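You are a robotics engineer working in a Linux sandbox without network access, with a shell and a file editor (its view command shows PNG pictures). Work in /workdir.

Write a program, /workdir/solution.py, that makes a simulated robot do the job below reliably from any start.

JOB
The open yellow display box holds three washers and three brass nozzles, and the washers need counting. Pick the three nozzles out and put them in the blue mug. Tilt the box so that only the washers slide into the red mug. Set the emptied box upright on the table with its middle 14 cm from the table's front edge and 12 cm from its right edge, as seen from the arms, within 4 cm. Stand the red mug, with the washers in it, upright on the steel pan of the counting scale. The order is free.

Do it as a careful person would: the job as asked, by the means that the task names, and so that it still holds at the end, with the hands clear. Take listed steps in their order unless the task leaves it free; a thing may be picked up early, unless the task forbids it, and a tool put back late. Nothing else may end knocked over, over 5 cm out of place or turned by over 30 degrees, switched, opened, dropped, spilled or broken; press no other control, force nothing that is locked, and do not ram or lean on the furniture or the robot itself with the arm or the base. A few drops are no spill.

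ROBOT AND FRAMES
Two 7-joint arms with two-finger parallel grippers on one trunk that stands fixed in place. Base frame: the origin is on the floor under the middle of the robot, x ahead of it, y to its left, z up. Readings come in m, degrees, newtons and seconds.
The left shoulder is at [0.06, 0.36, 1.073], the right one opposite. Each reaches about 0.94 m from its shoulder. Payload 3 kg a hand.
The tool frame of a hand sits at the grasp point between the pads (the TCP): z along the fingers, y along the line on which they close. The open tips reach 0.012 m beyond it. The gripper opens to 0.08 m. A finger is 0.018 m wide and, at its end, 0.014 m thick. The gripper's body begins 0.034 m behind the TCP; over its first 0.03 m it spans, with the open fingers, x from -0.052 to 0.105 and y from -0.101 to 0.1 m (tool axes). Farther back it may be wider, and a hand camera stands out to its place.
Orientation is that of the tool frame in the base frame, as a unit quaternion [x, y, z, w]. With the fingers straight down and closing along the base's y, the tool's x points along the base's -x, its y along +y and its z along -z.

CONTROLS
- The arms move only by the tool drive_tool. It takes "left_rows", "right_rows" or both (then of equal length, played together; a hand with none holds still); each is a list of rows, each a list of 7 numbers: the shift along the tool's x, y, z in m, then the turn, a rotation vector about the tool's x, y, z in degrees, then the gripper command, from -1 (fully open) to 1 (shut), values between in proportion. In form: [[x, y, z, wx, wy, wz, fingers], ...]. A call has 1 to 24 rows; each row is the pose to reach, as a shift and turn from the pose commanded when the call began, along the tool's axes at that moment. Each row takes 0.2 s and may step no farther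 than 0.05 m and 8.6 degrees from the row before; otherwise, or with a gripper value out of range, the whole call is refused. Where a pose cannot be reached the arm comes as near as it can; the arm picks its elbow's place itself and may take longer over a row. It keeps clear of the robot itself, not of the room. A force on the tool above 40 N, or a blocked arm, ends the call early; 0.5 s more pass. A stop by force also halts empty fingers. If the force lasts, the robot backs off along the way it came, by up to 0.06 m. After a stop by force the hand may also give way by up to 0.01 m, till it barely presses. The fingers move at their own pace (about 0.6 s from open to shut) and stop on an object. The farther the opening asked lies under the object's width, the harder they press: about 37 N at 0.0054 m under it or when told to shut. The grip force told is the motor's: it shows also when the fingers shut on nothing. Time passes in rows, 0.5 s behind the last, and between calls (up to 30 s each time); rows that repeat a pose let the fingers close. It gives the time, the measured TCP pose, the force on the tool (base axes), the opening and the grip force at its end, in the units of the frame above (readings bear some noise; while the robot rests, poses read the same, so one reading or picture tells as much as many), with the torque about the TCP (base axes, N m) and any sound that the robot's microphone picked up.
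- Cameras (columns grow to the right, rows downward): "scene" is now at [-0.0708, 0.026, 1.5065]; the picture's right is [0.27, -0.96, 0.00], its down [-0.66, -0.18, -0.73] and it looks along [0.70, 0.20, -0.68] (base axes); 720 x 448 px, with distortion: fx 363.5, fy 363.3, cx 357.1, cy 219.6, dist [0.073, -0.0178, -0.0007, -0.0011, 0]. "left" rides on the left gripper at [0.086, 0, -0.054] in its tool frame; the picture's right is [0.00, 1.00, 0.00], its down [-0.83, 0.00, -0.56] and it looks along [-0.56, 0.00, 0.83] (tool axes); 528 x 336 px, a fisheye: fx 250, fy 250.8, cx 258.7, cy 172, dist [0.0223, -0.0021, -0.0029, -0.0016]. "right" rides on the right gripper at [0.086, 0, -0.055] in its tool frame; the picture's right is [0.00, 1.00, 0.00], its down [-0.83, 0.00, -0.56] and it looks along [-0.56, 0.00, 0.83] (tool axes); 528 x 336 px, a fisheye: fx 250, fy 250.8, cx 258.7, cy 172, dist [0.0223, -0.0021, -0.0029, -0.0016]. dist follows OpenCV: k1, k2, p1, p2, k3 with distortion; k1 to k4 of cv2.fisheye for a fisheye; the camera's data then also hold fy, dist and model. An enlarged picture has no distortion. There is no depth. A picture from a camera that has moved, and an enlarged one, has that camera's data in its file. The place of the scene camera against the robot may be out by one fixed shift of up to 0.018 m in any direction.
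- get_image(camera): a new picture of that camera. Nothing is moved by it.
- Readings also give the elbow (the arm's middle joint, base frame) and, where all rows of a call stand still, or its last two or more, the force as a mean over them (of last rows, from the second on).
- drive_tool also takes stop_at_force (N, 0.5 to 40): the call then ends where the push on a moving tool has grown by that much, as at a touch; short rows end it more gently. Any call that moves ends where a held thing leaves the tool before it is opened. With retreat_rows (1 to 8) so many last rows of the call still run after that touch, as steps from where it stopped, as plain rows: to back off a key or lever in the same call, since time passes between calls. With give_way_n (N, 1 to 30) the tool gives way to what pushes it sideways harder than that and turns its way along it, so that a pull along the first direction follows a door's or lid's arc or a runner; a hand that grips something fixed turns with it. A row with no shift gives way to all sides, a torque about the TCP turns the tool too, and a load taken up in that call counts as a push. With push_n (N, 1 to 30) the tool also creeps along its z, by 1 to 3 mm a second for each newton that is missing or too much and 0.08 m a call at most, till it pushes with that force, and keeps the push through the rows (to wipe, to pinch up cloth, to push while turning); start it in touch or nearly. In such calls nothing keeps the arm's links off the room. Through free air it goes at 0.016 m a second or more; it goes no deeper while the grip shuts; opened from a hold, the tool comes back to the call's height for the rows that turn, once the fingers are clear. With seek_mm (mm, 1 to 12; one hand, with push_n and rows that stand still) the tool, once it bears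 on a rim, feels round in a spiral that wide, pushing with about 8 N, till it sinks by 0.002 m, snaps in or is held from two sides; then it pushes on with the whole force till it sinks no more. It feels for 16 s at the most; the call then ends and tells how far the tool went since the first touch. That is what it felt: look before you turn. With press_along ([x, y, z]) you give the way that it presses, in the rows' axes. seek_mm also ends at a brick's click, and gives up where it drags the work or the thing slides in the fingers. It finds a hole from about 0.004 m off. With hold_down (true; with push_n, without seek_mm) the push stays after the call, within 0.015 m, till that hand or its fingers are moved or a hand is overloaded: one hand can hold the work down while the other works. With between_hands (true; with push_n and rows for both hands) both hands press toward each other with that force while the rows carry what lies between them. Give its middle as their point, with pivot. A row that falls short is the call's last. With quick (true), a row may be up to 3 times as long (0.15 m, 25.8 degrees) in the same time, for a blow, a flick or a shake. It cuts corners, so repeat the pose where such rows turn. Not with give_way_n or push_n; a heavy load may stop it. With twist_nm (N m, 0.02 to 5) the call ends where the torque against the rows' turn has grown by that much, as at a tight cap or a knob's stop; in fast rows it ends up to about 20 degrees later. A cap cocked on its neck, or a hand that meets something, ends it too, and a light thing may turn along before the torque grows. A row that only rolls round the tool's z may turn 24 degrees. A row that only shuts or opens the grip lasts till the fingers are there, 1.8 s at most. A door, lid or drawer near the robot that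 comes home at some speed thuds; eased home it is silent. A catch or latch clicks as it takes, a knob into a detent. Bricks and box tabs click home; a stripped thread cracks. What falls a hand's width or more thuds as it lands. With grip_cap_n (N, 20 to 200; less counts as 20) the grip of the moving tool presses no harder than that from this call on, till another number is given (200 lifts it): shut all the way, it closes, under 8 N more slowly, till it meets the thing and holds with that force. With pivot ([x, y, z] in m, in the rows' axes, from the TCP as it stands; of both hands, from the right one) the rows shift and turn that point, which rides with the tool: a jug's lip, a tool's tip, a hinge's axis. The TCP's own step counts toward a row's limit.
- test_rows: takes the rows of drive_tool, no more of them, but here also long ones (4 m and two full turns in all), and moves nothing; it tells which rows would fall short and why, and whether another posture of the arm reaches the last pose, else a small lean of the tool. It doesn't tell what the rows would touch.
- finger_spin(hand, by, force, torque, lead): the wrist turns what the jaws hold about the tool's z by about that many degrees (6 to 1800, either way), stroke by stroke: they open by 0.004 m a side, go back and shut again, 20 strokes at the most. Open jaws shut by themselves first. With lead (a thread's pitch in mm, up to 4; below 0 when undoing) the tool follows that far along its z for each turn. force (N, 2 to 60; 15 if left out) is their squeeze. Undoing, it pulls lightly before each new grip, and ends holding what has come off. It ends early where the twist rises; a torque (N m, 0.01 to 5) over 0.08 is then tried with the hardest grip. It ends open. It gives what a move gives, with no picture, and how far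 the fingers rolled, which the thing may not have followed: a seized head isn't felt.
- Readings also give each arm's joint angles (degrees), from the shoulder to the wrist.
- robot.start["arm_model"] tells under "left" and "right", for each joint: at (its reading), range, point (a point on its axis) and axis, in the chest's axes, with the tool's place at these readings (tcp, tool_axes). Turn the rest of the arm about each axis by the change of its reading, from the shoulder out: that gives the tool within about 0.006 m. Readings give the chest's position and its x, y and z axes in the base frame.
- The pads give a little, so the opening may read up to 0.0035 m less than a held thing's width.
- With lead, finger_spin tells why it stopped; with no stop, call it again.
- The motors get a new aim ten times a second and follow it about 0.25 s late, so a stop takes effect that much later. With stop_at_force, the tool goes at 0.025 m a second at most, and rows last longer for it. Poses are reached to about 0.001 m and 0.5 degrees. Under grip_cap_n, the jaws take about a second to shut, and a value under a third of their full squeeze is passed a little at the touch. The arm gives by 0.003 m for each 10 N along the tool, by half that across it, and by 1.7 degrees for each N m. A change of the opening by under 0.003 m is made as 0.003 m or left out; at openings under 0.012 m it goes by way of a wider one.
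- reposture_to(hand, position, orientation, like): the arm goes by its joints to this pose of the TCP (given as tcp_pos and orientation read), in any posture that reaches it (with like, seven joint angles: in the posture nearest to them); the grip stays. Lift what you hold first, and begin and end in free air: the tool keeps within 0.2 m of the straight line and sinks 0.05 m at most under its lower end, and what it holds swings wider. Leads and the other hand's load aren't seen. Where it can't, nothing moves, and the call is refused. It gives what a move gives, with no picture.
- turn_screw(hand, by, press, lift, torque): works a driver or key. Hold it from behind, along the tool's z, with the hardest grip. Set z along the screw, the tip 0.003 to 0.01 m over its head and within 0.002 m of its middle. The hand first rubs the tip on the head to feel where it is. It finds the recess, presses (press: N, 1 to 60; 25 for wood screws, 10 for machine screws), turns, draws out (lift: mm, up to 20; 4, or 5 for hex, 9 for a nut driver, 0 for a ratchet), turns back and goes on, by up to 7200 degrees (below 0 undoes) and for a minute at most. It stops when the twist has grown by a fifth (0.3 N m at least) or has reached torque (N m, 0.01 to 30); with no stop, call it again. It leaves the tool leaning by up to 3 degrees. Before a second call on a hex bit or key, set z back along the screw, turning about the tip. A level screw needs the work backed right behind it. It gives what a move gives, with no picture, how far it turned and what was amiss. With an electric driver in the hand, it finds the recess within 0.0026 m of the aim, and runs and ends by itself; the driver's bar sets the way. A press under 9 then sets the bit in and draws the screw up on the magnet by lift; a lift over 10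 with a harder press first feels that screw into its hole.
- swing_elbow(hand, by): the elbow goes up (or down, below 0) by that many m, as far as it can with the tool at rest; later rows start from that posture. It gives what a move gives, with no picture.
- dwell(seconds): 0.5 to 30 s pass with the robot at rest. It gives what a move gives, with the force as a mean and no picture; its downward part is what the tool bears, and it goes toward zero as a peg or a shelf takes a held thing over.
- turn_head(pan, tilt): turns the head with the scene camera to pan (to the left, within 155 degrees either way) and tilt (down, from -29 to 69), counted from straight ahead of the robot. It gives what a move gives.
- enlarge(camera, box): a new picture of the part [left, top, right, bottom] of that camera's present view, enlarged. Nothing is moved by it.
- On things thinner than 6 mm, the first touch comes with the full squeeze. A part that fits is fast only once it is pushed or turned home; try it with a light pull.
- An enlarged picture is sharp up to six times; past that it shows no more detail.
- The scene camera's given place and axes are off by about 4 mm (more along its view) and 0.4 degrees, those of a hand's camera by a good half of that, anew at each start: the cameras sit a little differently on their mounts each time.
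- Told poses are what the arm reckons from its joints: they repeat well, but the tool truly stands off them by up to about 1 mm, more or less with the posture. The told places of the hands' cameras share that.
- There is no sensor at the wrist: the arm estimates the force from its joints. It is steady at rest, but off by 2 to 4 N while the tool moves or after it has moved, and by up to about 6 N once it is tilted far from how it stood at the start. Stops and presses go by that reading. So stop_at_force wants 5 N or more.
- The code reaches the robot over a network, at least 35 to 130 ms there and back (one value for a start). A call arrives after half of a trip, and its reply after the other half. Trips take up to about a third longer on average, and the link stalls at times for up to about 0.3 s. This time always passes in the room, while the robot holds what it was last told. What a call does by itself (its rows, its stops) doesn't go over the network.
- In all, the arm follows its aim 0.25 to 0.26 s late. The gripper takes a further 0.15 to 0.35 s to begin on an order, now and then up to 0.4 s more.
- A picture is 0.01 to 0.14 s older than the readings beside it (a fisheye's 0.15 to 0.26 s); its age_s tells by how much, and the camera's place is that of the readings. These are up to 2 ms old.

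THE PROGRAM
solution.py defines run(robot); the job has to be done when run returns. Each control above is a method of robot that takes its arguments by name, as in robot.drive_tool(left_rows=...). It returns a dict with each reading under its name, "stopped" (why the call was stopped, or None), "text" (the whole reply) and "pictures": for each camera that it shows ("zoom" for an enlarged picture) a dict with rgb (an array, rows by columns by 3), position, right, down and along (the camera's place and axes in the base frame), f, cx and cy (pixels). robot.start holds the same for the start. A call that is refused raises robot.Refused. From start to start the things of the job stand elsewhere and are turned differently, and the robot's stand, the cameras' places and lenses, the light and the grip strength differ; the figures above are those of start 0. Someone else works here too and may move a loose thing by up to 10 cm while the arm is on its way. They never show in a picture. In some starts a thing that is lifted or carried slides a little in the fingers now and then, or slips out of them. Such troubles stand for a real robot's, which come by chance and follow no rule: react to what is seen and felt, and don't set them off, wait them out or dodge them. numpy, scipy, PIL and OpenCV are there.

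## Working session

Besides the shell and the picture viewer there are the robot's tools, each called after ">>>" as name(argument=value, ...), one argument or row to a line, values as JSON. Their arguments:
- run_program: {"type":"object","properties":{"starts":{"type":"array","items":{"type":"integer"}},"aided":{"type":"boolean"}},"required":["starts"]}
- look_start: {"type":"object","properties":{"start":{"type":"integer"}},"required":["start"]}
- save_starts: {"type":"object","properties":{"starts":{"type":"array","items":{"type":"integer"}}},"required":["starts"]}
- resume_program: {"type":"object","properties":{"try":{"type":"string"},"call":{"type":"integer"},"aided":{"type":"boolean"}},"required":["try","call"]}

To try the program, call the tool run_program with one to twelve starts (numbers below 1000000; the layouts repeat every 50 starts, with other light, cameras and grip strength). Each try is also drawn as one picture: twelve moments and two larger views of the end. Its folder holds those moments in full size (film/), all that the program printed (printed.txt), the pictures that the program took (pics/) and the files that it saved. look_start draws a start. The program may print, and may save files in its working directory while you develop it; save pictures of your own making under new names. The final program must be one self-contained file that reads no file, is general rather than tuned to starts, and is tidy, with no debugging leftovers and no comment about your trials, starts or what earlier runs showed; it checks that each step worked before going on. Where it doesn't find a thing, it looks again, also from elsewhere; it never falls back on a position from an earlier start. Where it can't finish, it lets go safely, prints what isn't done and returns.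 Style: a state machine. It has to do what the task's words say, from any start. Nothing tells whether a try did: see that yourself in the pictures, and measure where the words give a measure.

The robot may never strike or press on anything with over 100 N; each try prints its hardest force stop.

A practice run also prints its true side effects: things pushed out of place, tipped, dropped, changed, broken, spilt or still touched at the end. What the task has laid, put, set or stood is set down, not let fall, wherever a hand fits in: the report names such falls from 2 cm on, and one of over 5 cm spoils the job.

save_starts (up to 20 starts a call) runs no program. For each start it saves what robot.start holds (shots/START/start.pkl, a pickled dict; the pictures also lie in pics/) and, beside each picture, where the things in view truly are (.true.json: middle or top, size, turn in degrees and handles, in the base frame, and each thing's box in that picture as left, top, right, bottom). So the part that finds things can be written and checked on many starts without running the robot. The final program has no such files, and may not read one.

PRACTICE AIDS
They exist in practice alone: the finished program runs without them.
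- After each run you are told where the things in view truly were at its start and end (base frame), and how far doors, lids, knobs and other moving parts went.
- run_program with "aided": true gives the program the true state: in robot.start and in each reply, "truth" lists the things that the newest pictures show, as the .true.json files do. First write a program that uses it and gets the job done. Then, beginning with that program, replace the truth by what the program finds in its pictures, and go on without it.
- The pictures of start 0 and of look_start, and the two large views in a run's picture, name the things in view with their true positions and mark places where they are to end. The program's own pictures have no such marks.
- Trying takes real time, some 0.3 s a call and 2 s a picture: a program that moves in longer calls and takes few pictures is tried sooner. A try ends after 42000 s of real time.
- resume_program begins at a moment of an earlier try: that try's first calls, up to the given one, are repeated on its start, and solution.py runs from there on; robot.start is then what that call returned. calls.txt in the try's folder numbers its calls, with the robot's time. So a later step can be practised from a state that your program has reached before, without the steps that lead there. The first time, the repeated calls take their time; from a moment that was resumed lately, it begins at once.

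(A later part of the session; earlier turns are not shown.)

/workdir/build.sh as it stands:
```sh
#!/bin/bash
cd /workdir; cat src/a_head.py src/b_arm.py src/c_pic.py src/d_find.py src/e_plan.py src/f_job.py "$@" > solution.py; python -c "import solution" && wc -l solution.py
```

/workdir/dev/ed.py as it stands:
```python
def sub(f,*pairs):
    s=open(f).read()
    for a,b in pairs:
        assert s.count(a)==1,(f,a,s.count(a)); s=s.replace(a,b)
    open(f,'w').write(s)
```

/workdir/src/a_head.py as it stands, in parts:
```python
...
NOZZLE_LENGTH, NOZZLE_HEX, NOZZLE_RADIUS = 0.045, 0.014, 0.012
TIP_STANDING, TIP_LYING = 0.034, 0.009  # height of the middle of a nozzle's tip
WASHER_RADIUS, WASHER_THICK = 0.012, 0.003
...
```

>>> run_program(
  starts=[100,103,111,115,122,135],
)

```text
start 100: the program ran to its end; ended at 436 s after 178 calls; force stops 0; side effects: none; picture: runs/053_start100/film.png
truly, at the start (base frame, m): glue nozzle middle [0.775, -0.12, 0.766], turned 90.0 degrees; enamel mug middle [0.522, 0.468, 0.78], turned 42.0 degrees; glue nozzle middle [0.785, -0.16, 0.766], turned 90.0 degrees; glue nozzle middle [0.775, -0.2, 0.766], turned 90.0 degrees; display box middle [0.78, -0.16, 0.765], turned -90.0 degrees; enamel mug middle [0.471, 0.036, 0.78], turned -149.0 degrees; washer middle [0.815, -0.2, 0.745], turned 90.0 degrees; washer middle [0.745, -0.16, 0.745], turned 90.0 degrees; washer middle [0.815, -0.12, 0.745], turned 90.0 degrees; packing table middle [0.9, 0.52, 0.37], turned 90.0 degrees; scale pan top [0.875, 0.14, 0.82], turned -90.0 degrees; counting scale article dial middle [0.72, 0.245, 0.801], turned to 0.0 degrees (shut 0.0, open 120.0); counting scale tare button middle [0.704, 0.14, 0.796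], slid to -0.0 (shut 0.0, open 0.004); counting scale power switch middle [0.69, 0.025, 0.804], turned to -0.0 degrees (shut 0.0, open 56.0); counting scale pan middle [0.875, 0.14, 0.819], slid to 0.0015 (shut 0.0, open 0.016)
truly, at the end (base frame, m): enamel mug middle [0.522, 0.468, 0.78], turned 42.0 degrees; glue nozzle middle [0.526, 0.475, 0.766], turned -126.0 degrees; display box middle [0.542, -0.181, 0.765], turned -90.0 degrees; enamel mug middle [0.854, 0.14, 0.86], turned -146.0 degrees; packing table middle [0.9, 0.52, 0.37], turned 90.0 degrees; scale pan top [0.875, 0.14, 0.819], turned -90.0 degrees
truly, parts that move: counting scale article dial turns from 0 (shut) to 120 (open) degrees: 0 at the start, 0 to 0 on the way, 0 at the end; counting scale tare button slides from 0 (shut) to 4 (open) mm: -0 at the start, -0 to -0 on the way, -0 at the end; counting scale power switch turns from 0 (shut) to 56 (open) degrees: -0 at the start, -0 to -0 on the way, -0 at the end; counting scale pan slides from 0 (shut) to 16 (open) mm: 1.5 at the start, 1.5 to 3.9 on the way, 2.3 at the end; bag sealer time dial turns from 0 (shut) to 140 (open) degrees: 0 at the start, 0 to 0 on the way, 0 at the end
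   note 132 319.9 ['heard: thud, thud']
The job is done.

start 103: the program ran to its end; ended at 486 s after 197 calls; force stops 0; side effects: none; picture: runs/053_start103/film.png
truly, at the start (base frame, m): glue nozzle middle [0.725, -0.07, 0.766], turned 90.0 degrees; enamel mug middle [0.499, 0.251, 0.78], turned -167.0 degrees; glue nozzle middle [0.735, -0.11, 0.766], turned 90.0 degrees; glue nozzle middle [0.725, -0.15, 0.766], turned 90.0 degrees; display box middle [0.73, -0.11, 0.765], turned -90.0 degrees; enamel mug middle [0.553, 0.062, 0.78], turned -178.0 degrees; washer middle [0.765, -0.15, 0.745], turned 90.0 degrees; washer middle [0.695, -0.11, 0.745], turned 90.0 degrees; washer middle [0.765, -0.07, 0.745], turned 90.0 degrees; packing table middle [0.85, 0.57, 0.37], turned 90.0 degrees; scale pan top [0.825, 0.19, 0.82], turned -90.0 degrees; counting scale article dial middle [0.67, 0.295, 0.801], turned to 0.0 degrees (shut 0.0, open 120.0); counting scale tare button middle [0.654, 0.19, 0.796], slid to -0.0 (shut 0.0, open 0.004); counting scale power switch middle [0.64, 0.075, 0.804], turned to -0.0 degrees (shut 0.0, open 56.0); counting scale pan middle [0.825, 0.19, 0.819], slid to 0.0015 (shut 0.0, open 0.016)
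truly, at the end (base frame, m): enamel mug middle [0.499, 0.25, 0.78], turned -167.0 degrees; glue nozzle middle [0.526, 0.236, 0.766], turned 107.0 degrees; glue nozzle middle [0.521, 0.264, 0.766], turned -119.0 degrees; display box middle [0.486, -0.132, 0.765], turned -90.0 degrees; enamel mug middle [0.826, 0.211, 0.86], turned 84.0 degrees; packing table middle [0.85, 0.57, 0.37], turned 90.0 degrees; scale pan top [0.825, 0.19, 0.819], turned -90.0 degrees
truly, parts that move: counting scale article dial turns from 0 (shut) to 120 (open) degrees: 0 at the start, 0 to 0 on the way, 0 at the end; counting scale tare button slides from 0 (shut) to 4 (open) mm: -0 at the start, -0 to -0 on the way, -0 at the end; counting scale power switch turns from 0 (shut) to 56 (open) degrees: -0 at the start, -0 to -0 on the way, -0 at the end; counting scale pan slides from 0 (shut) to 16 (open) mm: 1.5 at the start, 1.5 to 4.3 on the way, 2.3 at the end
   note 124 301.6 ['heard: thud, thud']
   note 153 369.8 ['stopped in row 5 (left hand): the held thing left the tool; the commanded pose is now the measured one']
carry_mug: the left hand lost what it held
The job is done.

start 111: the program ran to its end; ended at 444 s after 174 calls; force stops 0; side effects: none; picture: runs/053_start111/film.png
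truly, at the start (base frame, m): glue nozzle middle [0.675, -0.12, 0.766], turned 90.0 degrees; enamel mug middle [0.494, 0.371, 0.78], turned -135.0 degrees; glue nozzle middle [0.685, -0.16, 0.766], turned 90.0 degrees; glue nozzle middle [0.675, -0.2, 0.766], turned 90.0 degrees; display box middle [0.68, -0.16, 0.765], turned -90.0 degrees; enamel mug middle [0.508, 0.191, 0.78], turned -74.0 degrees; washer middle [0.715, -0.2, 0.745], turned 90.0 degrees; washer middle [0.645, -0.16, 0.745], turned 90.0 degrees; washer middle [0.715, -0.12, 0.745], turned 90.0 degrees; packing table middle [0.8, 0.52, 0.37], turned 90.0 degrees; scale pan top [0.775, 0.14, 0.82], turned -90.0 degrees; counting scale power switch middle [0.59, 0.025, 0.804], turned to -0.0 degrees (shut 0.0, open 56.0); counting scale tare button middle [0.604, 0.14, 0.796], slid to -0.0 (shut 0.0, open 0.004); counting scale article dial middle [0.62, 0.245, 0.801], turned to 0.0 degrees (shut 0.0, open 120.0)
truly, at the end (base frame, m): enamel mug middle [0.494, 0.37, 0.78], turned -136.0 degrees; glue nozzle middle [0.512, 0.394, 0.766], turned -114.0 degrees; display box middle [0.442, -0.174, 0.765], turned -90.0 degrees; enamel mug middle [0.791, 0.145, 0.86], turned 1.0 degrees; packing table middle [0.8, 0.52, 0.37], turned 90.0 degrees; scale pan top [0.775, 0.14, 0.819], turned -90.0 degrees; bag sealer time dial middle [0.675, 0.665, 0.791], turned to 0.0 degrees (shut 0.0, open 140.0)
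truly, parts that move: counting scale power switch turns from 0 (shut) to 56 (open) degrees: -0 at the start, -0 to -0 on the way, -0 at the end; counting scale tare button slides from 0 (shut) to 4 (open) mm: -0 at the start, -0 to -0 on the way, -0 at the end; counting scale article dial turns from 0 (shut) to 120 (open) degrees: 0 at the start, 0 to 0 on the way, 0 at the end; bag sealer time dial turns from 0 (shut) to 140 (open) degrees: 0 at the start, 0 to 0 on the way, 0 at the end; counting scale pan slides from 0 (shut) to 16 (open) mm: 1.5 at the start, 1.5 to 3.5 on the way, 2.3 at the end
   note 128 322.7 ['heard: thud']
The job is done.

start 115: the program ran to its end; ended at 492 s after 219 calls; force stops 0; side effects: none; picture: runs/053_start115/film.png
truly, at the start (base frame, m): glue nozzle middle [0.675, -0.17, 0.766], turned 90.0 degrees; enamel mug middle [0.489, 0.254, 0.78], turned -130.0 degrees; glue nozzle middle [0.685, -0.21, 0.766], turned 90.0 degrees; glue nozzle middle [0.675, -0.25, 0.766], turned 90.0 degrees; display box middle [0.68, -0.21, 0.765], turned -90.0 degrees; enamel mug middle [0.512, 0.043, 0.78], turned -75.0 degrees; washer middle [0.715, -0.25, 0.745], turned 90.0 degrees; washer middle [0.645, -0.21, 0.745], turned 90.0 degrees; washer middle [0.715, -0.17, 0.745], turned 90.0 degrees; packing table middle [0.8, 0.47, 0.37], turned 90.0 degrees; scale pan top [0.775, 0.09, 0.82], turned -90.0 degrees; counting scale article dial middle [0.62, 0.195, 0.801], turned to 0.0 degrees (shut 0.0, open 120.0); counting scale tare button middle [0.604, 0.09, 0.796], slid to -0.0 (shut 0.0, open 0.004); counting scale power switch middle [0.59, -0.025, 0.804], turned to -0.0 degrees (shut 0.0, open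 56.0); counting scale pan middle [0.775, 0.09, 0.819], slid to 0.0015 (shut 0.0, open 0.016)
truly, at the end (base frame, m): enamel mug middle [0.489, 0.253, 0.78], turned -130.0 degrees; glue nozzle middle [0.511, 0.251, 0.766], turned 142.0 degrees; glue nozzle middle [0.513, 0.279, 0.766], turned -119.0 degrees; display box middle [0.444, -0.227, 0.765], turned -90.0 degrees; enamel mug middle [0.776, 0.082, 0.86], turned -78.0 degrees; packing table middle [0.8, 0.47, 0.37], turned 90.0 degrees; scale pan top [0.775, 0.09, 0.819], turned -90.0 degrees; bag sealer time dial middle [0.675, 0.615, 0.791], turned to 0.0 degrees (shut 0.0, open 140.0)
truly, parts that move: counting scale article dial turns from 0 (shut) to 120 (open) degrees: 0 at the start, 0 to 0 on the way, 0 at the end; counting scale tare button slides from 0 (shut) to 4 (open) mm: -0 at the start, -0 to -0 on the way, -0 at the end; counting scale power switch turns from 0 (shut) to 56 (open) degrees: -0 at the start, -0 to -0 on the way, -0 at the end; counting scale pan slides from 0 (shut) to 16 (open) mm: 1.5 at the start, 1.5 to 4.1 on the way, 2.3 at the end; bag sealer time dial turns from 0 (shut) to 140 (open) degrees: 0 at the start, 0 to 0 on the way, 0 at the end; bag sealer arm turns from 0 (shut) to 20 (open) degrees: -0 at the start, -0 to -0 on the way, -0 at the end
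   note 127 303.1 ['heard: thud']
   note 133 323.0 ['stopped in row 3 (left hand): the held thing left the tool; the commanded pose is now the measured one']
set_box_down: the left hand lost what it held
All steps are done. Only 2 of the washers can be told apart in the red mug, but none shows in the box or on the table.

start 122: the program ran to its end; ended at 591 s after 252 calls; force stops 0; side effects: none; picture: runs/053_start122/film.png
truly, at the start (base frame, m): glue nozzle middle [0.725, -0.12, 0.766], turned 90.0 degrees; enamel mug middle [0.471, 0.308, 0.78], turned 91.0 degrees; glue nozzle middle [0.735, -0.16, 0.766], turned 90.0 degrees; glue nozzle middle [0.725, -0.2, 0.766], turned 90.0 degrees; display box middle [0.73, -0.16, 0.765], turned -90.0 degrees; enamel mug middle [0.425, 0.001, 0.78], turned -59.0 degrees; washer middle [0.765, -0.2, 0.745], turned 90.0 degrees; washer middle [0.695, -0.16, 0.745], turned 90.0 degrees; washer middle [0.765, -0.12, 0.745], turned 90.0 degrees; packing table middle [0.85, 0.52, 0.37], turned 90.0 degrees; scale pan top [0.825, 0.14, 0.82], turned -90.0 degrees; counting scale tare button middle [0.654, 0.14, 0.796], slid to -0.0 (shut 0.0, open 0.004); counting scale article dial middle [0.67, 0.245, 0.801], turned to 0.0 degrees (shut 0.0, open 120.0); counting scale power switch middle [0.64, 0.025, 0.804], turned to -0.0 degrees (shut 0.0, open 56.0); counting scale pan middle [0.825, 0.14, 0.819], slid to 0.0015 (shut 0.0, open 0.016)
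truly, at the end (base frame, m): enamel mug middle [0.47, 0.308, 0.78], turned 91.0 degrees; glue nozzle middle [0.479, 0.317, 0.766], turned -127.0 degrees; display box middle [0.486, -0.18, 0.765], turned -90.0 degrees; enamel mug middle [0.828, 0.133, 0.86], turned -76.0 degrees; packing table middle [0.85, 0.52, 0.37], turned 90.0 degrees; scale pan top [0.825, 0.14, 0.819], turned -90.0 degrees
truly, parts that move: counting scale tare button slides from 0 (shut) to 4 (open) mm: -0 at the start, -0 to -0 on the way, -0 at the end; counting scale article dial turns from 0 (shut) to 120 (open) degrees: 0 at the start, 0 to 0 on the way, 0 at the end; counting scale power switch turns from 0 (shut) to 56 (open) degrees: -0 at the start, -0 to -0 on the way, -0 at the end; counting scale pan slides from 0 (shut) to 16 (open) mm: 1.5 at the start, 1.5 to 3.6 on the way, 2.3 at the end
   note 42 102.1 ['stopped in row 5 (left hand): the held thing left the tool; the commanded pose is now the measured one']
carry_nozzle: the left hand lost what it held
   note 108 252.8 ['heard: thud', 'stopped in row 12 (left hand): the held thing left the tool; the commanded pose is now the measured one']
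carry_nozzle: the left hand lost what it held
   note 141 324.0 ['stopped in row 6 (left hand): the held thing left the tool; the commanded pose is now the measured one']
carry_nozzle: the left hand lost what it held
The job is done.

start 135: the program ran to its end; ended at 418 s after 169 calls; force stops 0; side effects: none; picture: runs/053_start135/film.png
truly, at the start (base frame, m): glue nozzle middle [0.775, -0.17, 0.766], turned 90.0 degrees; enamel mug middle [0.534, 0.222, 0.78], turned -103.0 degrees; glue nozzle middle [0.785, -0.21, 0.766], turned 90.0 degrees; glue nozzle middle [0.775, -0.25, 0.766], turned 90.0 degrees; display box middle [0.78, -0.21, 0.765], turned -90.0 degrees; enamel mug middle [0.518, -0.018, 0.78], turned -135.0 degrees; washer middle [0.815, -0.25, 0.745], turned 90.0 degrees; packing table middle [0.9, 0.47, 0.37], turned 90.0 degrees; scale pan top [0.875, 0.09, 0.82], turned -90.0 degrees; counting scale article dial middle [0.72, 0.195, 0.801], turned to 0.0 degrees (shut 0.0, open 120.0); counting scale tare button middle [0.704, 0.09, 0.796], slid to -0.0 (shut 0.0, open 0.004); counting scale power switch middle [0.69, -0.025, 0.804], turned to -0.0 degrees (shut 0.0, open 56.0); counting scale pan middle [0.875, 0.09, 0.819], slid to 0.0015 (shut 0.0, open 0.016)
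truly, at the end (base frame, m): glue nozzle middle [0.547, 0.252, 0.766], turned -129.0 degrees; enamel mug middle [0.533, 0.222, 0.78], turned -103.0 degrees; display box middle [0.543, -0.224, 0.765], turned -90.0 degrees; enamel mug middle [0.848, 0.089, 0.86], turned -135.0 degrees; packing table middle [0.9, 0.47, 0.37], turned 90.0 degrees; scale pan top [0.875, 0.09, 0.819], turned -90.0 degrees
truly, parts that move: counting scale article dial turns from 0 (shut) to 120 (open) degrees: 0 at the start, 0 to 0 on the way, 0 at the end; counting scale tare button slides from 0 (shut) to 4 (open) mm: -0 at the start, -0 to -0 on the way, -0 at the end; counting scale power switch turns from 0 (shut) to 56 (open) degrees: -0 at the start, -0 to -0 on the way, -0 at the end; counting scale pan slides from 0 (shut) to 16 (open) mm: 1.5 at the start, 1.5 to 4.2 on the way, 2.3 at the end
The job is done.
```

```bash
cd /workdir && cat dev/mugs.py; python dev/mugs.py runs/053_*; for r in runs/053_*; do echo $r; cat $r/states.txt | cut -c1-900; echo; done
```

```text
"""montage of the last look into the blue mug and into the red mug, and the last box close-up, for each run"""
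import sys; sys.path.insert(0,'/workdir/dev')
from data import *; from mont import mont
ims=[]
for r in sys.argv[1:]:
    S=[s for s in shots(r) if s['cam']=='zoom']
    for who in('count_nozzles','check_washers','inspect_box'):
        c=[s for s in S if who in s['who']]
        im=Image.open(c[-1]['file']).convert('RGB') if c else Image.new('RGB',(250,250))
        im.thumbnail((250,250)); W=Image.new('RGB',(250,250)); W.paste(im); ims.append(np.array(W))
mont(ims,6)
runs/053_start100
2:survey 14:inspect_box=3 21:fetch_box 32:inspect_box=3 40:pick_nozzle 46:carry_nozzle 49:lower_nozzle 53:count_nozzles=1,0.11 57:inspect_box=2 64:pick_nozzle 70:carry_nozzle 73:lower_nozzle 77:count_nozzles=2,0.20 82:inspect_box=1 89:pick_nozzle 95:carry_nozzle 99:lower_nozzle 103:count_nozzles=3,0.31 107:inspect_box=0 114:bring_box_to_mug 126:empty_box 134:set_box_down 143:inspect_box=0 150:check_washers 154:carry_mug 170:inspect_box=0

runs/053_start103
2:survey 10:inspect_box=3 17:fetch_box 28:inspect_box=3 36:pick_nozzle 42:carry_nozzle 45:lower_nozzle 49:count_nozzles=1,0.11 53:inspect_box=2 59:pick_nozzle 65:carry_nozzle 68:lower_nozzle 72:count_nozzles=2,0.20 77:inspect_box=1 83:pick_nozzle 89:carry_nozzle 93:lower_nozzle 97:count_nozzles=3,0.30 101:inspect_box=0 107:bring_box_to_mug 118:empty_box 126:set_box_down 134:inspect_box=0 141:check_washers 145:carry_mug 154:recover 158:survey 158:inspect_box=0 166:check_washers 170:carry_mug 190:inspect_box=0

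runs/053_start111
2:survey 10:inspect_box=3 17:fetch_box 28:inspect_box=3 36:pick_nozzle 42:carry_nozzle 45:lower_nozzle 49:count_nozzles=1,0.10 53:inspect_box=2 60:pick_nozzle 66:carry_nozzle 69:lower_nozzle 73:count_nozzles=2,0.20 78:inspect_box=1 85:pick_nozzle 91:carry_nozzle 95:lower_nozzle 99:count_nozzles=3,0.30 103:inspect_box=0 110:bring_box_to_mug 122:empty_box 130:set_box_down 139:inspect_box=0 146:check_washers 150:carry_mug 167:inspect_box=0

runs/053_start115
2:survey 10:inspect_box=3 17:fetch_box 28:inspect_box=3 36:pick_nozzle 42:carry_nozzle 45:lower_nozzle 49:count_nozzles=1,0.10 53:inspect_box=2 60:pick_nozzle 66:carry_nozzle 69:lower_nozzle 73:count_nozzles=2,0.20 78:inspect_box=1 85:pick_nozzle 91:carry_nozzle 95:lower_nozzle 99:count_nozzles=3,0.30 103:inspect_box=0 110:bring_box_to_mug 121:empty_box 129:set_box_down 134:recover 138:survey 138:inspect_box=0 146:check_washers 150:seek_washers 178:carry_mug 194:inspect_box=0 200:put_box_on_mark 211:inspect_box=0

runs/053_start122
2:survey 10:inspect_box=3 17:fetch_box 28:inspect_box=3 36:pick_nozzle 42:carry_nozzle 43:recover 47:survey 47:count_nozzles=0,0.00 51:inspect_box=3 57:pick_nozzle 62:carry_nozzle 65:lower_nozzle 69:count_nozzles=1,0.10 73:inspect_box=2 79:pick_nozzle 84:carry_nozzle 87:lower_nozzle 91:count_nozzles=2,0.19 96:inspect_box=1 102:pick_nozzle 107:carry_nozzle 109:recover 113:survey 113:count_nozzles=2,0.20 117:inspect_box=0 123:seek_nozzle 136:pick_nozzle 141:carry_nozzle 142:recover 145:survey 145:count_nozzles=2,0.20 149:inspect_box=0 155:seek_nozzle 168:pick_nozzle 173:carry_nozzle 176:lower_nozzle 180:count_nozzles=3,0.29 184:inspect_box=0 190:bring_box_to_mug 201:empty_box 209:set_box_down 217:inspect_box=0 225:check_washers 229:carry_mug 245:inspect_box=0

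runs/053_start135
2:survey 10:inspect_box=3 17:fetch_box 29:inspect_box=3 37:pick_nozzle 43:carry_nozzle 46:lower_nozzle 50:count_nozzles=1,0.10 54:inspect_box=2 60:pick_nozzle 66:carry_nozzle 69:lower_nozzle 73:count_nozzles=2,0.20 78:inspect_box=1 84:pick_nozzle 90:carry_nozzle 94:lower_nozzle 98:count_nozzles=3,0.30 102:inspect_box=0 108:bring_box_to_mug 119:empty_box 127:set_box_down 135:inspect_box=0 142:check_washers 146:carry_mug 162:inspect_box=0
```

View /workdir/dev/m.png

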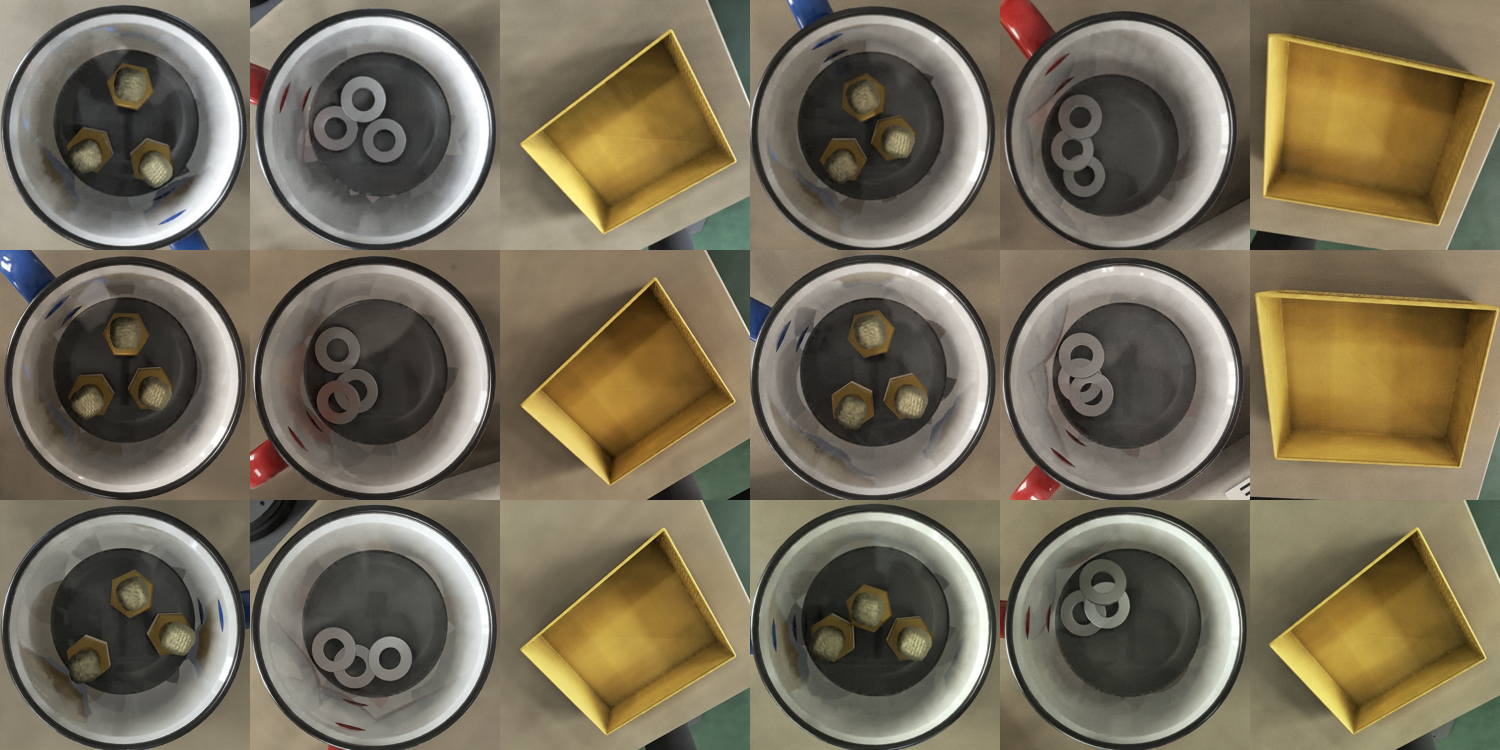

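```bash
cd /workdir && PYTHONPATH=dev python - <<'E'
from ed import sub
sub('src/a_head.py',("# height of the middle of a nozzle's tip","# the middle of a nozzle's tip above its base, and above the floor when it lies"))
E
./build.sh && grep -nE "DEBUG|truth|pickle|open\(['\"]|import " solution.py; awk 'length>125' solution.py | wc -l; grep -nE "^\s*#|  # " solution.py | grep -v -- "-----" | cut -c1-150; tail -4 solution.py; md5sum solution.py; cp solution.py dev/final_candidate.py
```

```text
1650 solution.py
8:from contextlib import suppress
9:from dataclasses import dataclass
10:from functools import partial
11:from itertools import product
13:import cv2
14:import numpy as np
15:from scipy.ndimage import gaussian_filter1d, map_coordinates
16:from scipy.optimize import least_squares
17:from scipy.spatial.transform import Rotation
0
19:# Sizes of the furniture and the things.
29:TIP_STANDING, TIP_LYING = 0.034, 0.009  # the middle of a nozzle's tip above its base, and above the floor when it lies
32:# What the job asks for.
329:    # Paths
378:    # Motion
438:    # Hand
475:    # Camera
624:# Each finder takes a picture; those for loose things also take the last sighting, if there is one,
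625:# to search around. It returns None where the thing does not show.
630:# Circles about a mug's axis, by their place along it and their radius: behind it, on its wall, on its rim, ahead.
807:# What shows where on a nozzle, from the middle of its tip: (cue, height, shape, weight).
1130:    # The hand that looks, with the place, yaw and lean of its tool, for as long as things are missing.
1161:    # States: getting the picture
1205:    # States: the box
1220:    # States: the nozzles
1299:    # States: the washers
1425:    # Looking
1513:    # Choosing and taking grips


def run(robot):
    Job(robot).run()
35b11185e21bcf2bcc377c7dacf7b88a  solution.py
```

>>> run_program(
  starts=[40,41,42,43,44,45,46,47,48,49],
)

```text
start 40: the program ran to its end; ended at 488 s after 204 calls; force stops 0; side effects: none; picture: runs/054_start40/film.png
truly, at the start (base frame, m): glue nozzle middle [0.725, -0.17, 0.766], turned 90.0 degrees; enamel mug middle [0.49, 0.346, 0.78], turned -53.0 degrees; glue nozzle middle [0.735, -0.21, 0.766], turned 90.0 degrees; glue nozzle middle [0.725, -0.25, 0.766], turned 90.0 degrees; display box middle [0.73, -0.21, 0.765], turned -90.0 degrees; enamel mug middle [0.54, 0.034, 0.78], turned 129.0 degrees; washer middle [0.765, -0.25, 0.745], turned 90.0 degrees; washer middle [0.765, -0.17, 0.745], turned 90.0 degrees; packing table middle [0.85, 0.47, 0.37], turned 90.0 degrees; scale pan top [0.825, 0.09, 0.82], turned -90.0 degrees; counting scale article dial middle [0.67, 0.195, 0.801], turned to 0.0 degrees (shut 0.0, open 120.0); counting scale tare button middle [0.654, 0.09, 0.796], slid to -0.0 (shut 0.0, open 0.004); counting scale power switch middle [0.64, -0.025, 0.804], turned to -0.0 degrees (shut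 0.0, open 56.0); counting scale pan middle [0.825, 0.09, 0.819], slid to 0.0015 (shut 0.0, open 0.016)
truly, at the end (base frame, m): enamel mug middle [0.49, 0.346, 0.78], turned -53.0 degrees; glue nozzle middle [0.493, 0.34, 0.766], turned 142.0 degrees; glue nozzle middle [0.489, 0.371, 0.766], turned -122.0 degrees; display box middle [0.491, -0.227, 0.765], turned -90.0 degrees; enamel mug middle [0.839, 0.101, 0.86], turned 19.0 degrees; packing table middle [0.85, 0.47, 0.37], turned 90.0 degrees; scale pan top [0.825, 0.09, 0.819], turned -90.0 degrees
truly, parts that move: counting scale article dial turns from 0 (shut) to 120 (open) degrees: 0 at the start, 0 to 0 on the way, 0 at the end; counting scale tare button slides from 0 (shut) to 4 (open) mm: -0 at the start, -0 to -0 on the way, -0 at the end; counting scale power switch turns from 0 (shut) to 56 (open) degrees: -0 at the start, -0 to -0 on the way, -0 at the end; counting scale pan slides from 0 (shut) to 16 (open) mm: 1.5 at the start, 1.5 to 4.4 on the way, 2.3 at the end; bag sealer time dial turns from 0 (shut) to 140 (open) degrees: 0 at the start, 0 to 0 on the way, 0 at the end; bag sealer arm turns from 0 (shut) to 20 (open) degrees: -0 at the start, -0 to -0 on the way, -0 at the end
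All steps are done. Only 2 of the washers can be told apart in the red mug, but none shows in the box or on the table.

start 41: the program ran to its end; ended at 411 s after 171 calls; force stops 0; side effects: none; picture: runs/054_start41/film.png
truly, at the start (base frame, m): glue nozzle middle [0.675, -0.17, 0.766], turned 90.0 degrees; enamel mug middle [0.51, 0.304, 0.78], turned -13.0 degrees; glue nozzle middle [0.685, -0.21, 0.766], turned 90.0 degrees; glue nozzle middle [0.675, -0.25, 0.766], turned 90.0 degrees; display box middle [0.68, -0.21, 0.765], turned -90.0 degrees; enamel mug middle [0.393, 0.017, 0.78], turned -30.0 degrees; washer middle [0.715, -0.25, 0.745], turned 90.0 degrees; washer middle [0.645, -0.21, 0.745], turned 90.0 degrees; washer middle [0.715, -0.17, 0.745], turned 90.0 degrees; packing table middle [0.8, 0.47, 0.37], turned 90.0 degrees; scale pan top [0.775, 0.09, 0.82], turned -90.0 degrees; counting scale article dial middle [0.62, 0.195, 0.801], turned to 0.0 degrees (shut 0.0, open 120.0); counting scale tare button middle [0.604, 0.09, 0.796], slid to -0.0 (shut 0.0, open 0.004); counting scale pan middle [0.775, 0.09, 0.819], slid to 0.0015 (shut 0.0, open 0.016)
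truly, at the end (base frame, m): enamel mug middle [0.51, 0.303, 0.78], turned -13.0 degrees; glue nozzle middle [0.508, 0.286, 0.766], turned 116.0 degrees; glue nozzle middle [0.509, 0.324, 0.766], turned -118.0 degrees; display box middle [0.443, -0.226, 0.765], turned -90.0 degrees; enamel mug middle [0.775, 0.08, 0.86], turned -80.0 degrees; packing table middle [0.8, 0.47, 0.37], turned 90.0 degrees; scale pan top [0.775, 0.09, 0.819], turned -90.0 degrees; bag sealer time dial middle [0.675, 0.615, 0.791], turned to 0.0 degrees (shut 0.0, open 140.0)
truly, parts that move: counting scale article dial turns from 0 (shut) to 120 (open) degrees: 0 at the start, 0 to 0 on the way, 0 at the end; counting scale tare button slides from 0 (shut) to 4 (open) mm: -0 at the start, -0 to -0 on the way, -0 at the end; counting scale pan slides from 0 (shut) to 16 (open) mm: 1.5 at the start, 1.5 to 4.6 on the way, 2.3 at the end; bag sealer time dial turns from 0 (shut) to 140 (open) degrees: 0 at the start, 0 to 0 on the way, 0 at the end; counting scale power switch turns from 0 (shut) to 56 (open) degrees: -0 at the start, -0 to -0 on the way, -0 at the end
The job is done.

start 42: the program ran to its end; ended at 495 s after 214 calls; force stops 0; side effects: none; picture: runs/054_start42/film.png
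truly, at the start (base frame, m): glue nozzle middle [0.725, -0.12, 0.766], turned 90.0 degrees; enamel mug middle [0.412, 0.262, 0.78], turned 148.0 degrees; glue nozzle middle [0.735, -0.16, 0.766], turned 90.0 degrees; glue nozzle middle [0.725, -0.2, 0.766], turned 90.0 degrees; display box middle [0.73, -0.16, 0.765], turned -90.0 degrees; enamel mug middle [0.385, -0.027, 0.78], turned 85.0 degrees; washer middle [0.765, -0.2, 0.745], turned 90.0 degrees; washer middle [0.695, -0.16, 0.745], turned 90.0 degrees; washer middle [0.765, -0.12, 0.745], turned 90.0 degrees; packing table middle [0.85, 0.52, 0.37], turned 90.0 degrees; scale pan top [0.825, 0.14, 0.82], turned -90.0 degrees; counting scale tare button middle [0.654, 0.14, 0.796], slid to -0.0 (shut 0.0, open 0.004); counting scale power switch middle [0.64, 0.025, 0.804], turned to -0.0 degrees (shut 0.0, open 56.0); counting scale article dial middle [0.67, 0.245, 0.801], turned to 0.0 degrees (shut 0.0, open 120.0); counting scale pan middle [0.825, 0.14, 0.819], slid to 0.0015 (shut 0.0, open 0.016)
truly, at the end (base frame, m): glue nozzle middle [0.432, 0.266, 0.766], turned -135.0 degrees; enamel mug middle [0.412, 0.262, 0.78], turned 148.0 degrees; display box middle [0.489, -0.179, 0.765], turned -90.0 degrees; enamel mug middle [0.826, 0.158, 0.86], turned 85.0 degrees; packing table middle [0.85, 0.52, 0.37], turned 90.0 degrees; scale pan top [0.825, 0.14, 0.819], turned -90.0 degrees
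truly, parts that move: counting scale tare button slides from 0 (shut) to 4 (open) mm: -0 at the start, -0 to -0 on the way, -0 at the end; counting scale power switch turns from 0 (shut) to 56 (open) degrees: -0 at the start, -0 to -0 on the way, -0 at the end; counting scale article dial turns from 0 (shut) to 120 (open) degrees: 0 at the start, 0 to 0 on the way, 0 at the end; counting scale pan slides from 0 (shut) to 16 (open) mm: 1.5 at the start, 1.5 to 4 on the way, 2.3 at the end; bag sealer time dial turns from 0 (shut) to 140 (open) degrees: 0 at the start, 0 to 0 on the way, 0 at the end; bag sealer arm turns from 0 (shut) to 20 (open) degrees: -0 at the start, -0 to -0 on the way, -0 at the end
bring_box_to_mug: the box cannot be tilted over the red mug from where it stands
All steps are done. Only 1 of the washers can be told apart in the red mug, but none shows in the box or on the table.

start 43: the program ran to its end; ended at 457 s after 196 calls; force stops 0; side effects: none; picture: runs/054_start43/film.png
truly, at the start (base frame, m): glue nozzle middle [0.725, -0.07, 0.766], turned 90.0 degrees; enamel mug middle [0.554, 0.277, 0.78], turned 100.0 degrees; glue nozzle middle [0.735, -0.11, 0.766], turned 90.0 degrees; glue nozzle middle [0.725, -0.15, 0.766], turned 90.0 degrees; display box middle [0.73, -0.11, 0.765], turned -90.0 degrees; enamel mug middle [0.465, 0.018, 0.78], turned -1.0 degrees; washer middle [0.765, -0.15, 0.745], turned 90.0 degrees; washer middle [0.765, -0.07, 0.745], turned 90.0 degrees; packing table middle [0.85, 0.57, 0.37], turned 90.0 degrees; scale pan top [0.825, 0.19, 0.82], turned -90.0 degrees; counting scale power switch middle [0.64, 0.075, 0.804], turned to -0.0 degrees (shut 0.0, open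 56.0); counting scale tare button middle [0.654, 0.19, 0.796], slid to -0.0 (shut 0.0, open 0.004); counting scale article dial middle [0.67, 0.295, 0.801], turned to 0.0 degrees (shut 0.0, open 120.0)
truly, at the end (base frame, m): enamel mug middle [0.554, 0.277, 0.78], turned 100.0 degrees; glue nozzle middle [0.56, 0.277, 0.766], turned -140.0 degrees; display box middle [0.495, -0.128, 0.765], turned -90.0 degrees; enamel mug middle [0.835, 0.189, 0.86], turned -11.0 degrees; packing table middle [0.85, 0.57, 0.37], turned 90.0 degrees; scale pan top [0.825, 0.19, 0.819], turned -90.0 degrees
truly, parts that move: counting scale power switch turns from 0 (shut) to 56 (open) degrees: -0 at the start, -0 to -0 on the way, -0 at the end; counting scale tare button slides from 0 (shut) to 4 (open) mm: -0 at the start, -0 to -0 on the way, -0 at the end; counting scale article dial turns from 0 (shut) to 120 (open) degrees: 0 at the start, 0 to 0 on the way, 0 at the end; counting scale pan slides from 0 (shut) to 16 (open) mm: 1.5 at the start, 1.5 to 3.8 on the way, 2.3 at the end; bag sealer time dial turns from 0 (shut) to 140 (open) degrees: 0 at the start, 0 to 0 on the way, 0 at the end; bag sealer arm turns from 0 (shut) to 20 (open) degrees: -0 at the start, -0 to -0 on the way, -0 at the end
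All steps are done. Only 2 of the washers can be told apart in the red mug, but none shows in the box or on the table.

start 44: the program ran to its end; ended at 452 s after 190 calls; force stops 0; side effects: none; picture: runs/054_start44/film.png
truly, at the start (base frame, m): glue nozzle middle [0.675, -0.17, 0.766], turned 90.0 degrees; enamel mug middle [0.516, 0.189, 0.78], turned 68.0 degrees; glue nozzle middle [0.685, -0.21, 0.766], turned 90.0 degrees; glue nozzle middle [0.675, -0.25, 0.766], turned 90.0 degrees; display box middle [0.68, -0.21, 0.765], turned -90.0 degrees; enamel mug middle [0.465, 0.005, 0.78], turned -158.0 degrees; washer middle [0.715, -0.25, 0.745], turned 90.0 degrees; washer middle [0.645, -0.21, 0.745], turned 90.0 degrees; washer middle [0.715, -0.17, 0.745], turned 90.0 degrees; packing table middle [0.8, 0.47, 0.37], turned 90.0 degrees; scale pan top [0.775, 0.09, 0.82], turned -90.0 degrees; counting scale article dial middle [0.62, 0.195, 0.801], turned to 0.0 degrees (shut 0.0, open 120.0); counting scale tare button middle [0.604, 0.09, 0.796], slid to -0.0 (shut 0.0, open 0.004); counting scale pan middle [0.775, 0.09, 0.819], slid to 0.0015 (shut 0.0, open 0.016); counting scale power switch middle [0.59, -0.025, 0.804], turned to -0.0 degrees (shut 0.0, open 56.0)
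truly, at the end (base frame, m): enamel mug middle [0.516, 0.189, 0.78], turned 68.0 degrees; glue nozzle middle [0.525, 0.156, 0.766], turned 84.0 degrees; glue nozzle middle [0.51, 0.18, 0.766], turned -127.0 degrees; display box middle [0.436, -0.232, 0.765], turned -90.0 degrees; enamel mug middle [0.77, 0.078, 0.86], turned -115.0 degrees; packing table middle [0.8, 0.47, 0.37], turned 90.0 degrees; scale pan top [0.775, 0.09, 0.819], turned -90.0 degrees; bag sealer time dial middle [0.675, 0.615, 0.791], turned to 0.0 degrees (shut 0.0, open 140.0)
truly, parts that move: counting scale article dial turns from 0 (shut) to 120 (open) degrees: 0 at the start, 0 to 0 on the way, 0 at the end; counting scale tare button slides from 0 (shut) to 4 (open) mm: -0 at the start, -0 to -0 on the way, -0 at the end; counting scale pan slides from 0 (shut) to 16 (open) mm: 1.5 at the start, 1.5 to 4.7 on the way, 2.3 at the end; counting scale power switch turns from 0 (shut) to 56 (open) degrees: -0 at the start, -0 to -0 on the way, -0 at the end; bag sealer time dial turns from 0 (shut) to 140 (open) degrees: 0 at the start, 0 to 0 on the way, 0 at the end
carry_nozzle: the left hand lost what it held
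The job is done.

start 45: the program ran to its end; ended at 351 s after 147 calls; force stops 0; side effects: none; picture: runs/054_start45/film.png
truly, at the start (base frame, m): glue nozzle middle [0.675, -0.07, 0.766], turned 90.0 degrees; enamel mug middle [0.474, 0.274, 0.78], turned -10.0 degrees; glue nozzle middle [0.685, -0.11, 0.766], turned 90.0 degrees; glue nozzle middle [0.675, -0.15, 0.766], turned 90.0 degrees; display box middle [0.68, -0.11, 0.765], turned -90.0 degrees; enamel mug middle [0.494, 0.112, 0.78], turned 24.0 degrees; washer middle [0.715, -0.15, 0.745], turned 90.0 degrees; washer middle [0.645, -0.11, 0.745], turned 90.0 degrees; washer middle [0.715, -0.07, 0.745], turned 90.0 degrees; packing table middle [0.8, 0.57, 0.37], turned 90.0 degrees; scale pan top [0.775, 0.19, 0.82], turned -90.0 degrees; counting scale article dial middle [0.62, 0.295, 0.801], turned to 0.0 degrees (shut 0.0, open 120.0); counting scale tare button middle [0.604, 0.19, 0.796], slid to -0.0 (shut 0.0, open 0.004); counting scale pan middle [0.775, 0.19, 0.819], slid to 0.0015 (shut 0.0, open 0.016); counting scale power switch middle [0.59, 0.075, 0.804], turned to -0.0 degrees (shut 0.0, open 56.0)
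truly, at the end (base frame, m): glue nozzle middle [0.469, 0.292, 0.766], turned 69.0 degrees; enamel mug middle [0.474, 0.273, 0.78], turned -10.0 degrees; glue nozzle middle [0.475, 0.258, 0.766], turned 119.0 degrees; display box middle [0.431, -0.126, 0.765], turned -87.0 degrees; enamel mug middle [0.779, 0.186, 0.86], turned -64.0 degrees; packing table middle [0.8, 0.57, 0.37], turned 90.0 degrees; scale pan top [0.775, 0.19, 0.819], turned -90.0 degrees
truly, parts that move: counting scale article dial turns from 0 (shut) to 120 (open) degrees: 0 at the start, 0 to 0 on the way, 0 at the end; counting scale tare button slides from 0 (shut) to 4 (open) mm: -0 at the start, -0 to -0 on the way, -0 at the end; counting scale pan slides from 0 (shut) to 16 (open) mm: 1.5 at the start, 1.5 to 4.4 on the way, 2.3 at the end; counting scale power switch turns from 0 (shut) to 56 (open) degrees: -0 at the start, -0 to -0 on the way, -0 at the end
The job is done.

start 46: the program ran to its end; ended at 492 s after 206 calls; force stops 0; side effects: none; picture: runs/054_start46/film.png
truly, at the start (base frame, m): glue nozzle middle [0.725, -0.12, 0.766], turned 90.0 degrees; enamel mug middle [0.416, 0.348, 0.78], turned -69.0 degrees; glue nozzle middle [0.735, -0.16, 0.766], turned 90.0 degrees; glue nozzle middle [0.725, -0.2, 0.766], turned 90.0 degrees; display box middle [0.73, -0.16, 0.765], turned -90.0 degrees; enamel mug middle [0.543, 0.064, 0.78], turned -42.0 degrees; washer middle [0.765, -0.2, 0.745], turned 90.0 degrees; washer middle [0.765, -0.12, 0.745], turned 90.0 degrees; packing table middle [0.85, 0.52, 0.37], turned 90.0 degrees; scale pan top [0.825, 0.14, 0.82], turned -90.0 degrees; counting scale tare button middle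 [0.654, 0.14, 0.796], slid to -0.0 (shut 0.0, open 0.004); counting scale article dial middle [0.67, 0.245, 0.801], turned to 0.0 degrees (shut 0.0, open 120.0); counting scale power switch middle [0.64, 0.025, 0.804], turned to -0.0 degrees (shut 0.0, open 56.0)
truly, at the end (base frame, m): enamel mug middle [0.416, 0.348, 0.78], turned -69.0 degrees; glue nozzle middle [0.424, 0.343, 0.766], turned -66.0 degrees; glue nozzle middle [0.417, 0.372, 0.766], turned -121.0 degrees; display box middle [0.491, -0.181, 0.765], turned -90.0 degrees; enamel mug middle [0.834, 0.146, 0.86], turned 18.0 degrees; packing table middle [0.85, 0.52, 0.37], turned 90.0 degrees; scale pan top [0.825, 0.14, 0.819], turned -90.0 degrees
truly, parts that move: counting scale tare button slides from 0 (shut) to 4 (open) mm: -0 at the start, -0 to -0 on the way, -0 at the end; counting scale article dial turns from 0 (shut) to 120 (open) degrees: 0 at the start, 0 to 0 on the way, 0 at the end; counting scale power switch turns from 0 (shut) to 56 (open) degrees: -0 at the start, -0 to -0 on the way, -0 at the end; counting scale pan slides from 0 (shut) to 16 (open) mm: 1.5 at the start, 1.5 to 3.6 on the way, 2.3 at the end; bag sealer time dial turns from 0 (shut) to 140 (open) degrees: 0 at the start, 0 to 0 on the way, 0 at the end; bag sealer arm turns from 0 (shut) to 20 (open) degrees: -0 at the start, -0 to -0 on the way, -0 at the end
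All steps are done. Only 2 of the washers can be told apart in the red mug, but none shows in the box or on the table.

start 47: the program ran to its end; ended at 466 s after 202 calls; force stops 0; side effects: none; picture: runs/054_start47/film.png
truly, at the start (base frame, m): glue nozzle middle [0.725, -0.12, 0.766], turned 90.0 degrees; enamel mug middle [0.589, 0.386, 0.78], turned -157.0 degrees; glue nozzle middle [0.735, -0.16, 0.766], turned 90.0 degrees; glue nozzle middle [0.725, -0.2, 0.766], turned 90.0 degrees; display box middle [0.73, -0.16, 0.765], turned -90.0 degrees; enamel mug middle [0.549, 0.153, 0.78], turned -166.0 degrees; washer middle [0.765, -0.2, 0.745], turned 90.0 degrees; washer middle [0.695, -0.16, 0.745], turned 90.0 degrees; washer middle [0.765, -0.12, 0.745], turned 90.0 degrees; packing table middle [0.85, 0.52, 0.37], turned 90.0 degrees; scale pan top [0.825, 0.14, 0.82], turned -90.0 degrees; counting scale article dial middle [0.67, 0.245, 0.801], turned to 0.0 degrees (shut 0.0, open 120.0); counting scale tare button middle [0.654, 0.14, 0.796], slid to -0.0 (shut 0.0, open 0.004); counting scale pan middle [0.825, 0.14, 0.819], slid to 0.0015 (shut 0.0, open 0.016); counting scale power switch middle [0.64, 0.025, 0.804], turned to -0.0 degrees (shut 0.0, open 56.0)
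truly, at the end (base frame, m): enamel mug middle [0.589, 0.386, 0.78], turned -157.0 degrees; glue nozzle middle [0.61, 0.41, 0.766], turned -125.0 degrees; display box middle [0.49, -0.175, 0.765], turned -90.0 degrees; enamel mug middle [0.811, 0.133, 0.86], turned -152.0 degrees; packing table middle [0.85, 0.52, 0.37], turned 90.0 degrees; scale pan top [0.825, 0.14, 0.819], turned -90.0 degrees
truly, parts that move: counting scale article dial turns from 0 (shut) to 120 (open) degrees: 0 at the start, 0 to 0 on the way, 0 at the end; counting scale tare button slides from 0 (shut) to 4 (open) mm: -0 at the start, -0 to -0 on the way, -0 at the end; counting scale pan slides from 0 (shut) to 16 (open) mm: 1.5 at the start, 1.5 to 4.3 on the way, 2.3 at the end; counting scale power switch turns from 0 (shut) to 56 (open) degrees: -0 at the start, -0 to -0 on the way, -0 at the end; bag sealer time dial turns from 0 (shut) to 140 (open) degrees: 0 at the start, 0 to 0 on the way, 0 at the end; bag sealer arm turns from 0 (shut) to 20 (open) degrees: -0 at the start, -0 to -0 on the way, -0 at the end
All steps are done. Only 2 of the washers can be told apart in the red mug, but none shows in the box or on the table.

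start 48: the program ran to its end; ended at 463 s after 180 calls; force stops 0; side effects: none; picture: runs/054_start48/film.png
truly, at the start (base frame, m): glue nozzle middle [0.725, -0.12, 0.766], turned 90.0 degrees; enamel mug middle [0.411, 0.423, 0.78], turned 43.0 degrees; glue nozzle middle [0.735, -0.16, 0.766], turned 90.0 degrees; glue nozzle middle [0.725, -0.2, 0.766], turned 90.0 degrees; display box middle [0.73, -0.16, 0.765], turned -90.0 degrees; enamel mug middle [0.435, 0.174, 0.78], turned 103.0 degrees; washer middle [0.765, -0.2, 0.745], turned 90.0 degrees; washer middle [0.695, -0.16, 0.745], turned 90.0 degrees; washer middle [0.765, -0.12, 0.745], turned 90.0 degrees; packing table middle [0.85, 0.52, 0.37], turned 90.0 degrees; scale pan top [0.825, 0.14, 0.82], turned -90.0 degrees; counting scale article dial middle [0.67, 0.245, 0.801], turned to 0.0 degrees (shut 0.0, open 120.0); counting scale tare button middle [0.654, 0.14, 0.796], slid to -0.0 (shut 0.0, open 0.004); counting scale power switch middle [0.64, 0.025, 0.804], turned to -0.0 degrees (shut 0.0, open 56.0)
truly, at the end (base frame, m): enamel mug middle [0.402, 0.423, 0.78], turned 44.0 degrees; glue nozzle middle [0.404, 0.422, 0.752], turned -98.0 degrees; display box middle [0.491, -0.181, 0.765], turned -90.0 degrees; enamel mug middle [0.831, 0.133, 0.86], turned -48.0 degrees; packing table middle [0.85, 0.52, 0.37], turned 90.0 degrees; scale pan top [0.825, 0.14, 0.819], turned -90.0 degrees
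truly, parts that move: counting scale article dial turns from 0 (shut) to 120 (open) degrees: 0 at the start, 0 to 0 on the way, 0 at the end; counting scale tare button slides from 0 (shut) to 4 (open) mm: -0 at the start, -0 to -0 on the way, -0 at the end; counting scale power switch turns from 0 (shut) to 56 (open) degrees: -0 at the start, -0 to -0 on the way, -0 at the end; counting scale pan slides from 0 (shut) to 16 (open) mm: 1.5 at the start, 1.5 to 4.2 on the way, 2.3 at the end; bag sealer time dial turns from 0 (shut) to 140 (open) degrees: 0 at the start, 0 to 0 on the way, 0 at the end
The job is done.

start 49: the program ran to its end; ended at 397 s after 168 calls; force stops 0; side effects: none; picture: runs/054_start49/film.png
truly, at the start (base frame, m): glue nozzle middle [0.675, -0.12, 0.766], turned 90.0 degrees; enamel mug middle [0.5, 0.183, 0.78], turned 76.0 degrees; glue nozzle middle [0.685, -0.16, 0.766], turned 90.0 degrees; glue nozzle middle [0.675, -0.2, 0.766], turned 90.0 degrees; display box middle [0.68, -0.16, 0.765], turned -90.0 degrees; enamel mug middle [0.377, -0.021, 0.78], turned 12.0 degrees; washer middle [0.715, -0.2, 0.745], turned 90.0 degrees; washer middle [0.715, -0.12, 0.745], turned 90.0 degrees; packing table middle [0.8, 0.52, 0.37], turned 90.0 degrees; scale pan top [0.775, 0.14, 0.82], turned -90.0 degrees; counting scale tare button middle [0.604, 0.14, 0.796], slid to -0.0 (shut 0.0, open 0.004); counting scale article dial middle [0.62, 0.245, 0.801], turned to 0.0 degrees (shut 0.0, open 120.0); counting scale power switch middle [0.59, 0.025, 0.804], turned to -0.0 degrees (shut 0.0, open 56.0)
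truly, at the end (base frame, m): enamel mug middle [0.5, 0.182, 0.78], turned 76.0 degrees; glue nozzle middle [0.505, 0.155, 0.766], turned 123.0 degrees; glue nozzle middle [0.504, 0.184, 0.766], turned -122.0 degrees; display box middle [0.443, -0.177, 0.765], turned -90.0 degrees; enamel mug middle [0.791, 0.143, 0.86], turned -3.0 degrees; packing table middle [0.8, 0.52, 0.37], turned 90.0 degrees; scale pan top [0.775, 0.14, 0.819], turned -90.0 degrees; bag sealer time dial middle [0.675, 0.665, 0.791], turned to 0.0 degrees (shut 0.0, open 140.0)
truly, parts that move: counting scale tare button slides from 0 (shut) to 4 (open) mm: -0 at the start, -0 to -0 on the way, -0 at the end; counting scale article dial turns from 0 (shut) to 120 (open) degrees: 0 at the start, 0 to 0 on the way, 0 at the end; counting scale power switch turns from 0 (shut) to 56 (open) degrees: -0 at the start, -0 to -0 on the way, -0 at the end; bag sealer time dial turns from 0 (shut) to 140 (open) degrees: 0 at the start, 0 to 0 on the way, 0 at the end; counting scale pan slides from 0 (shut) to 16 (open) mm: 1.5 at the start, 1.5 to 3.8 on the way, 2.3 at the end
The job is done.
```

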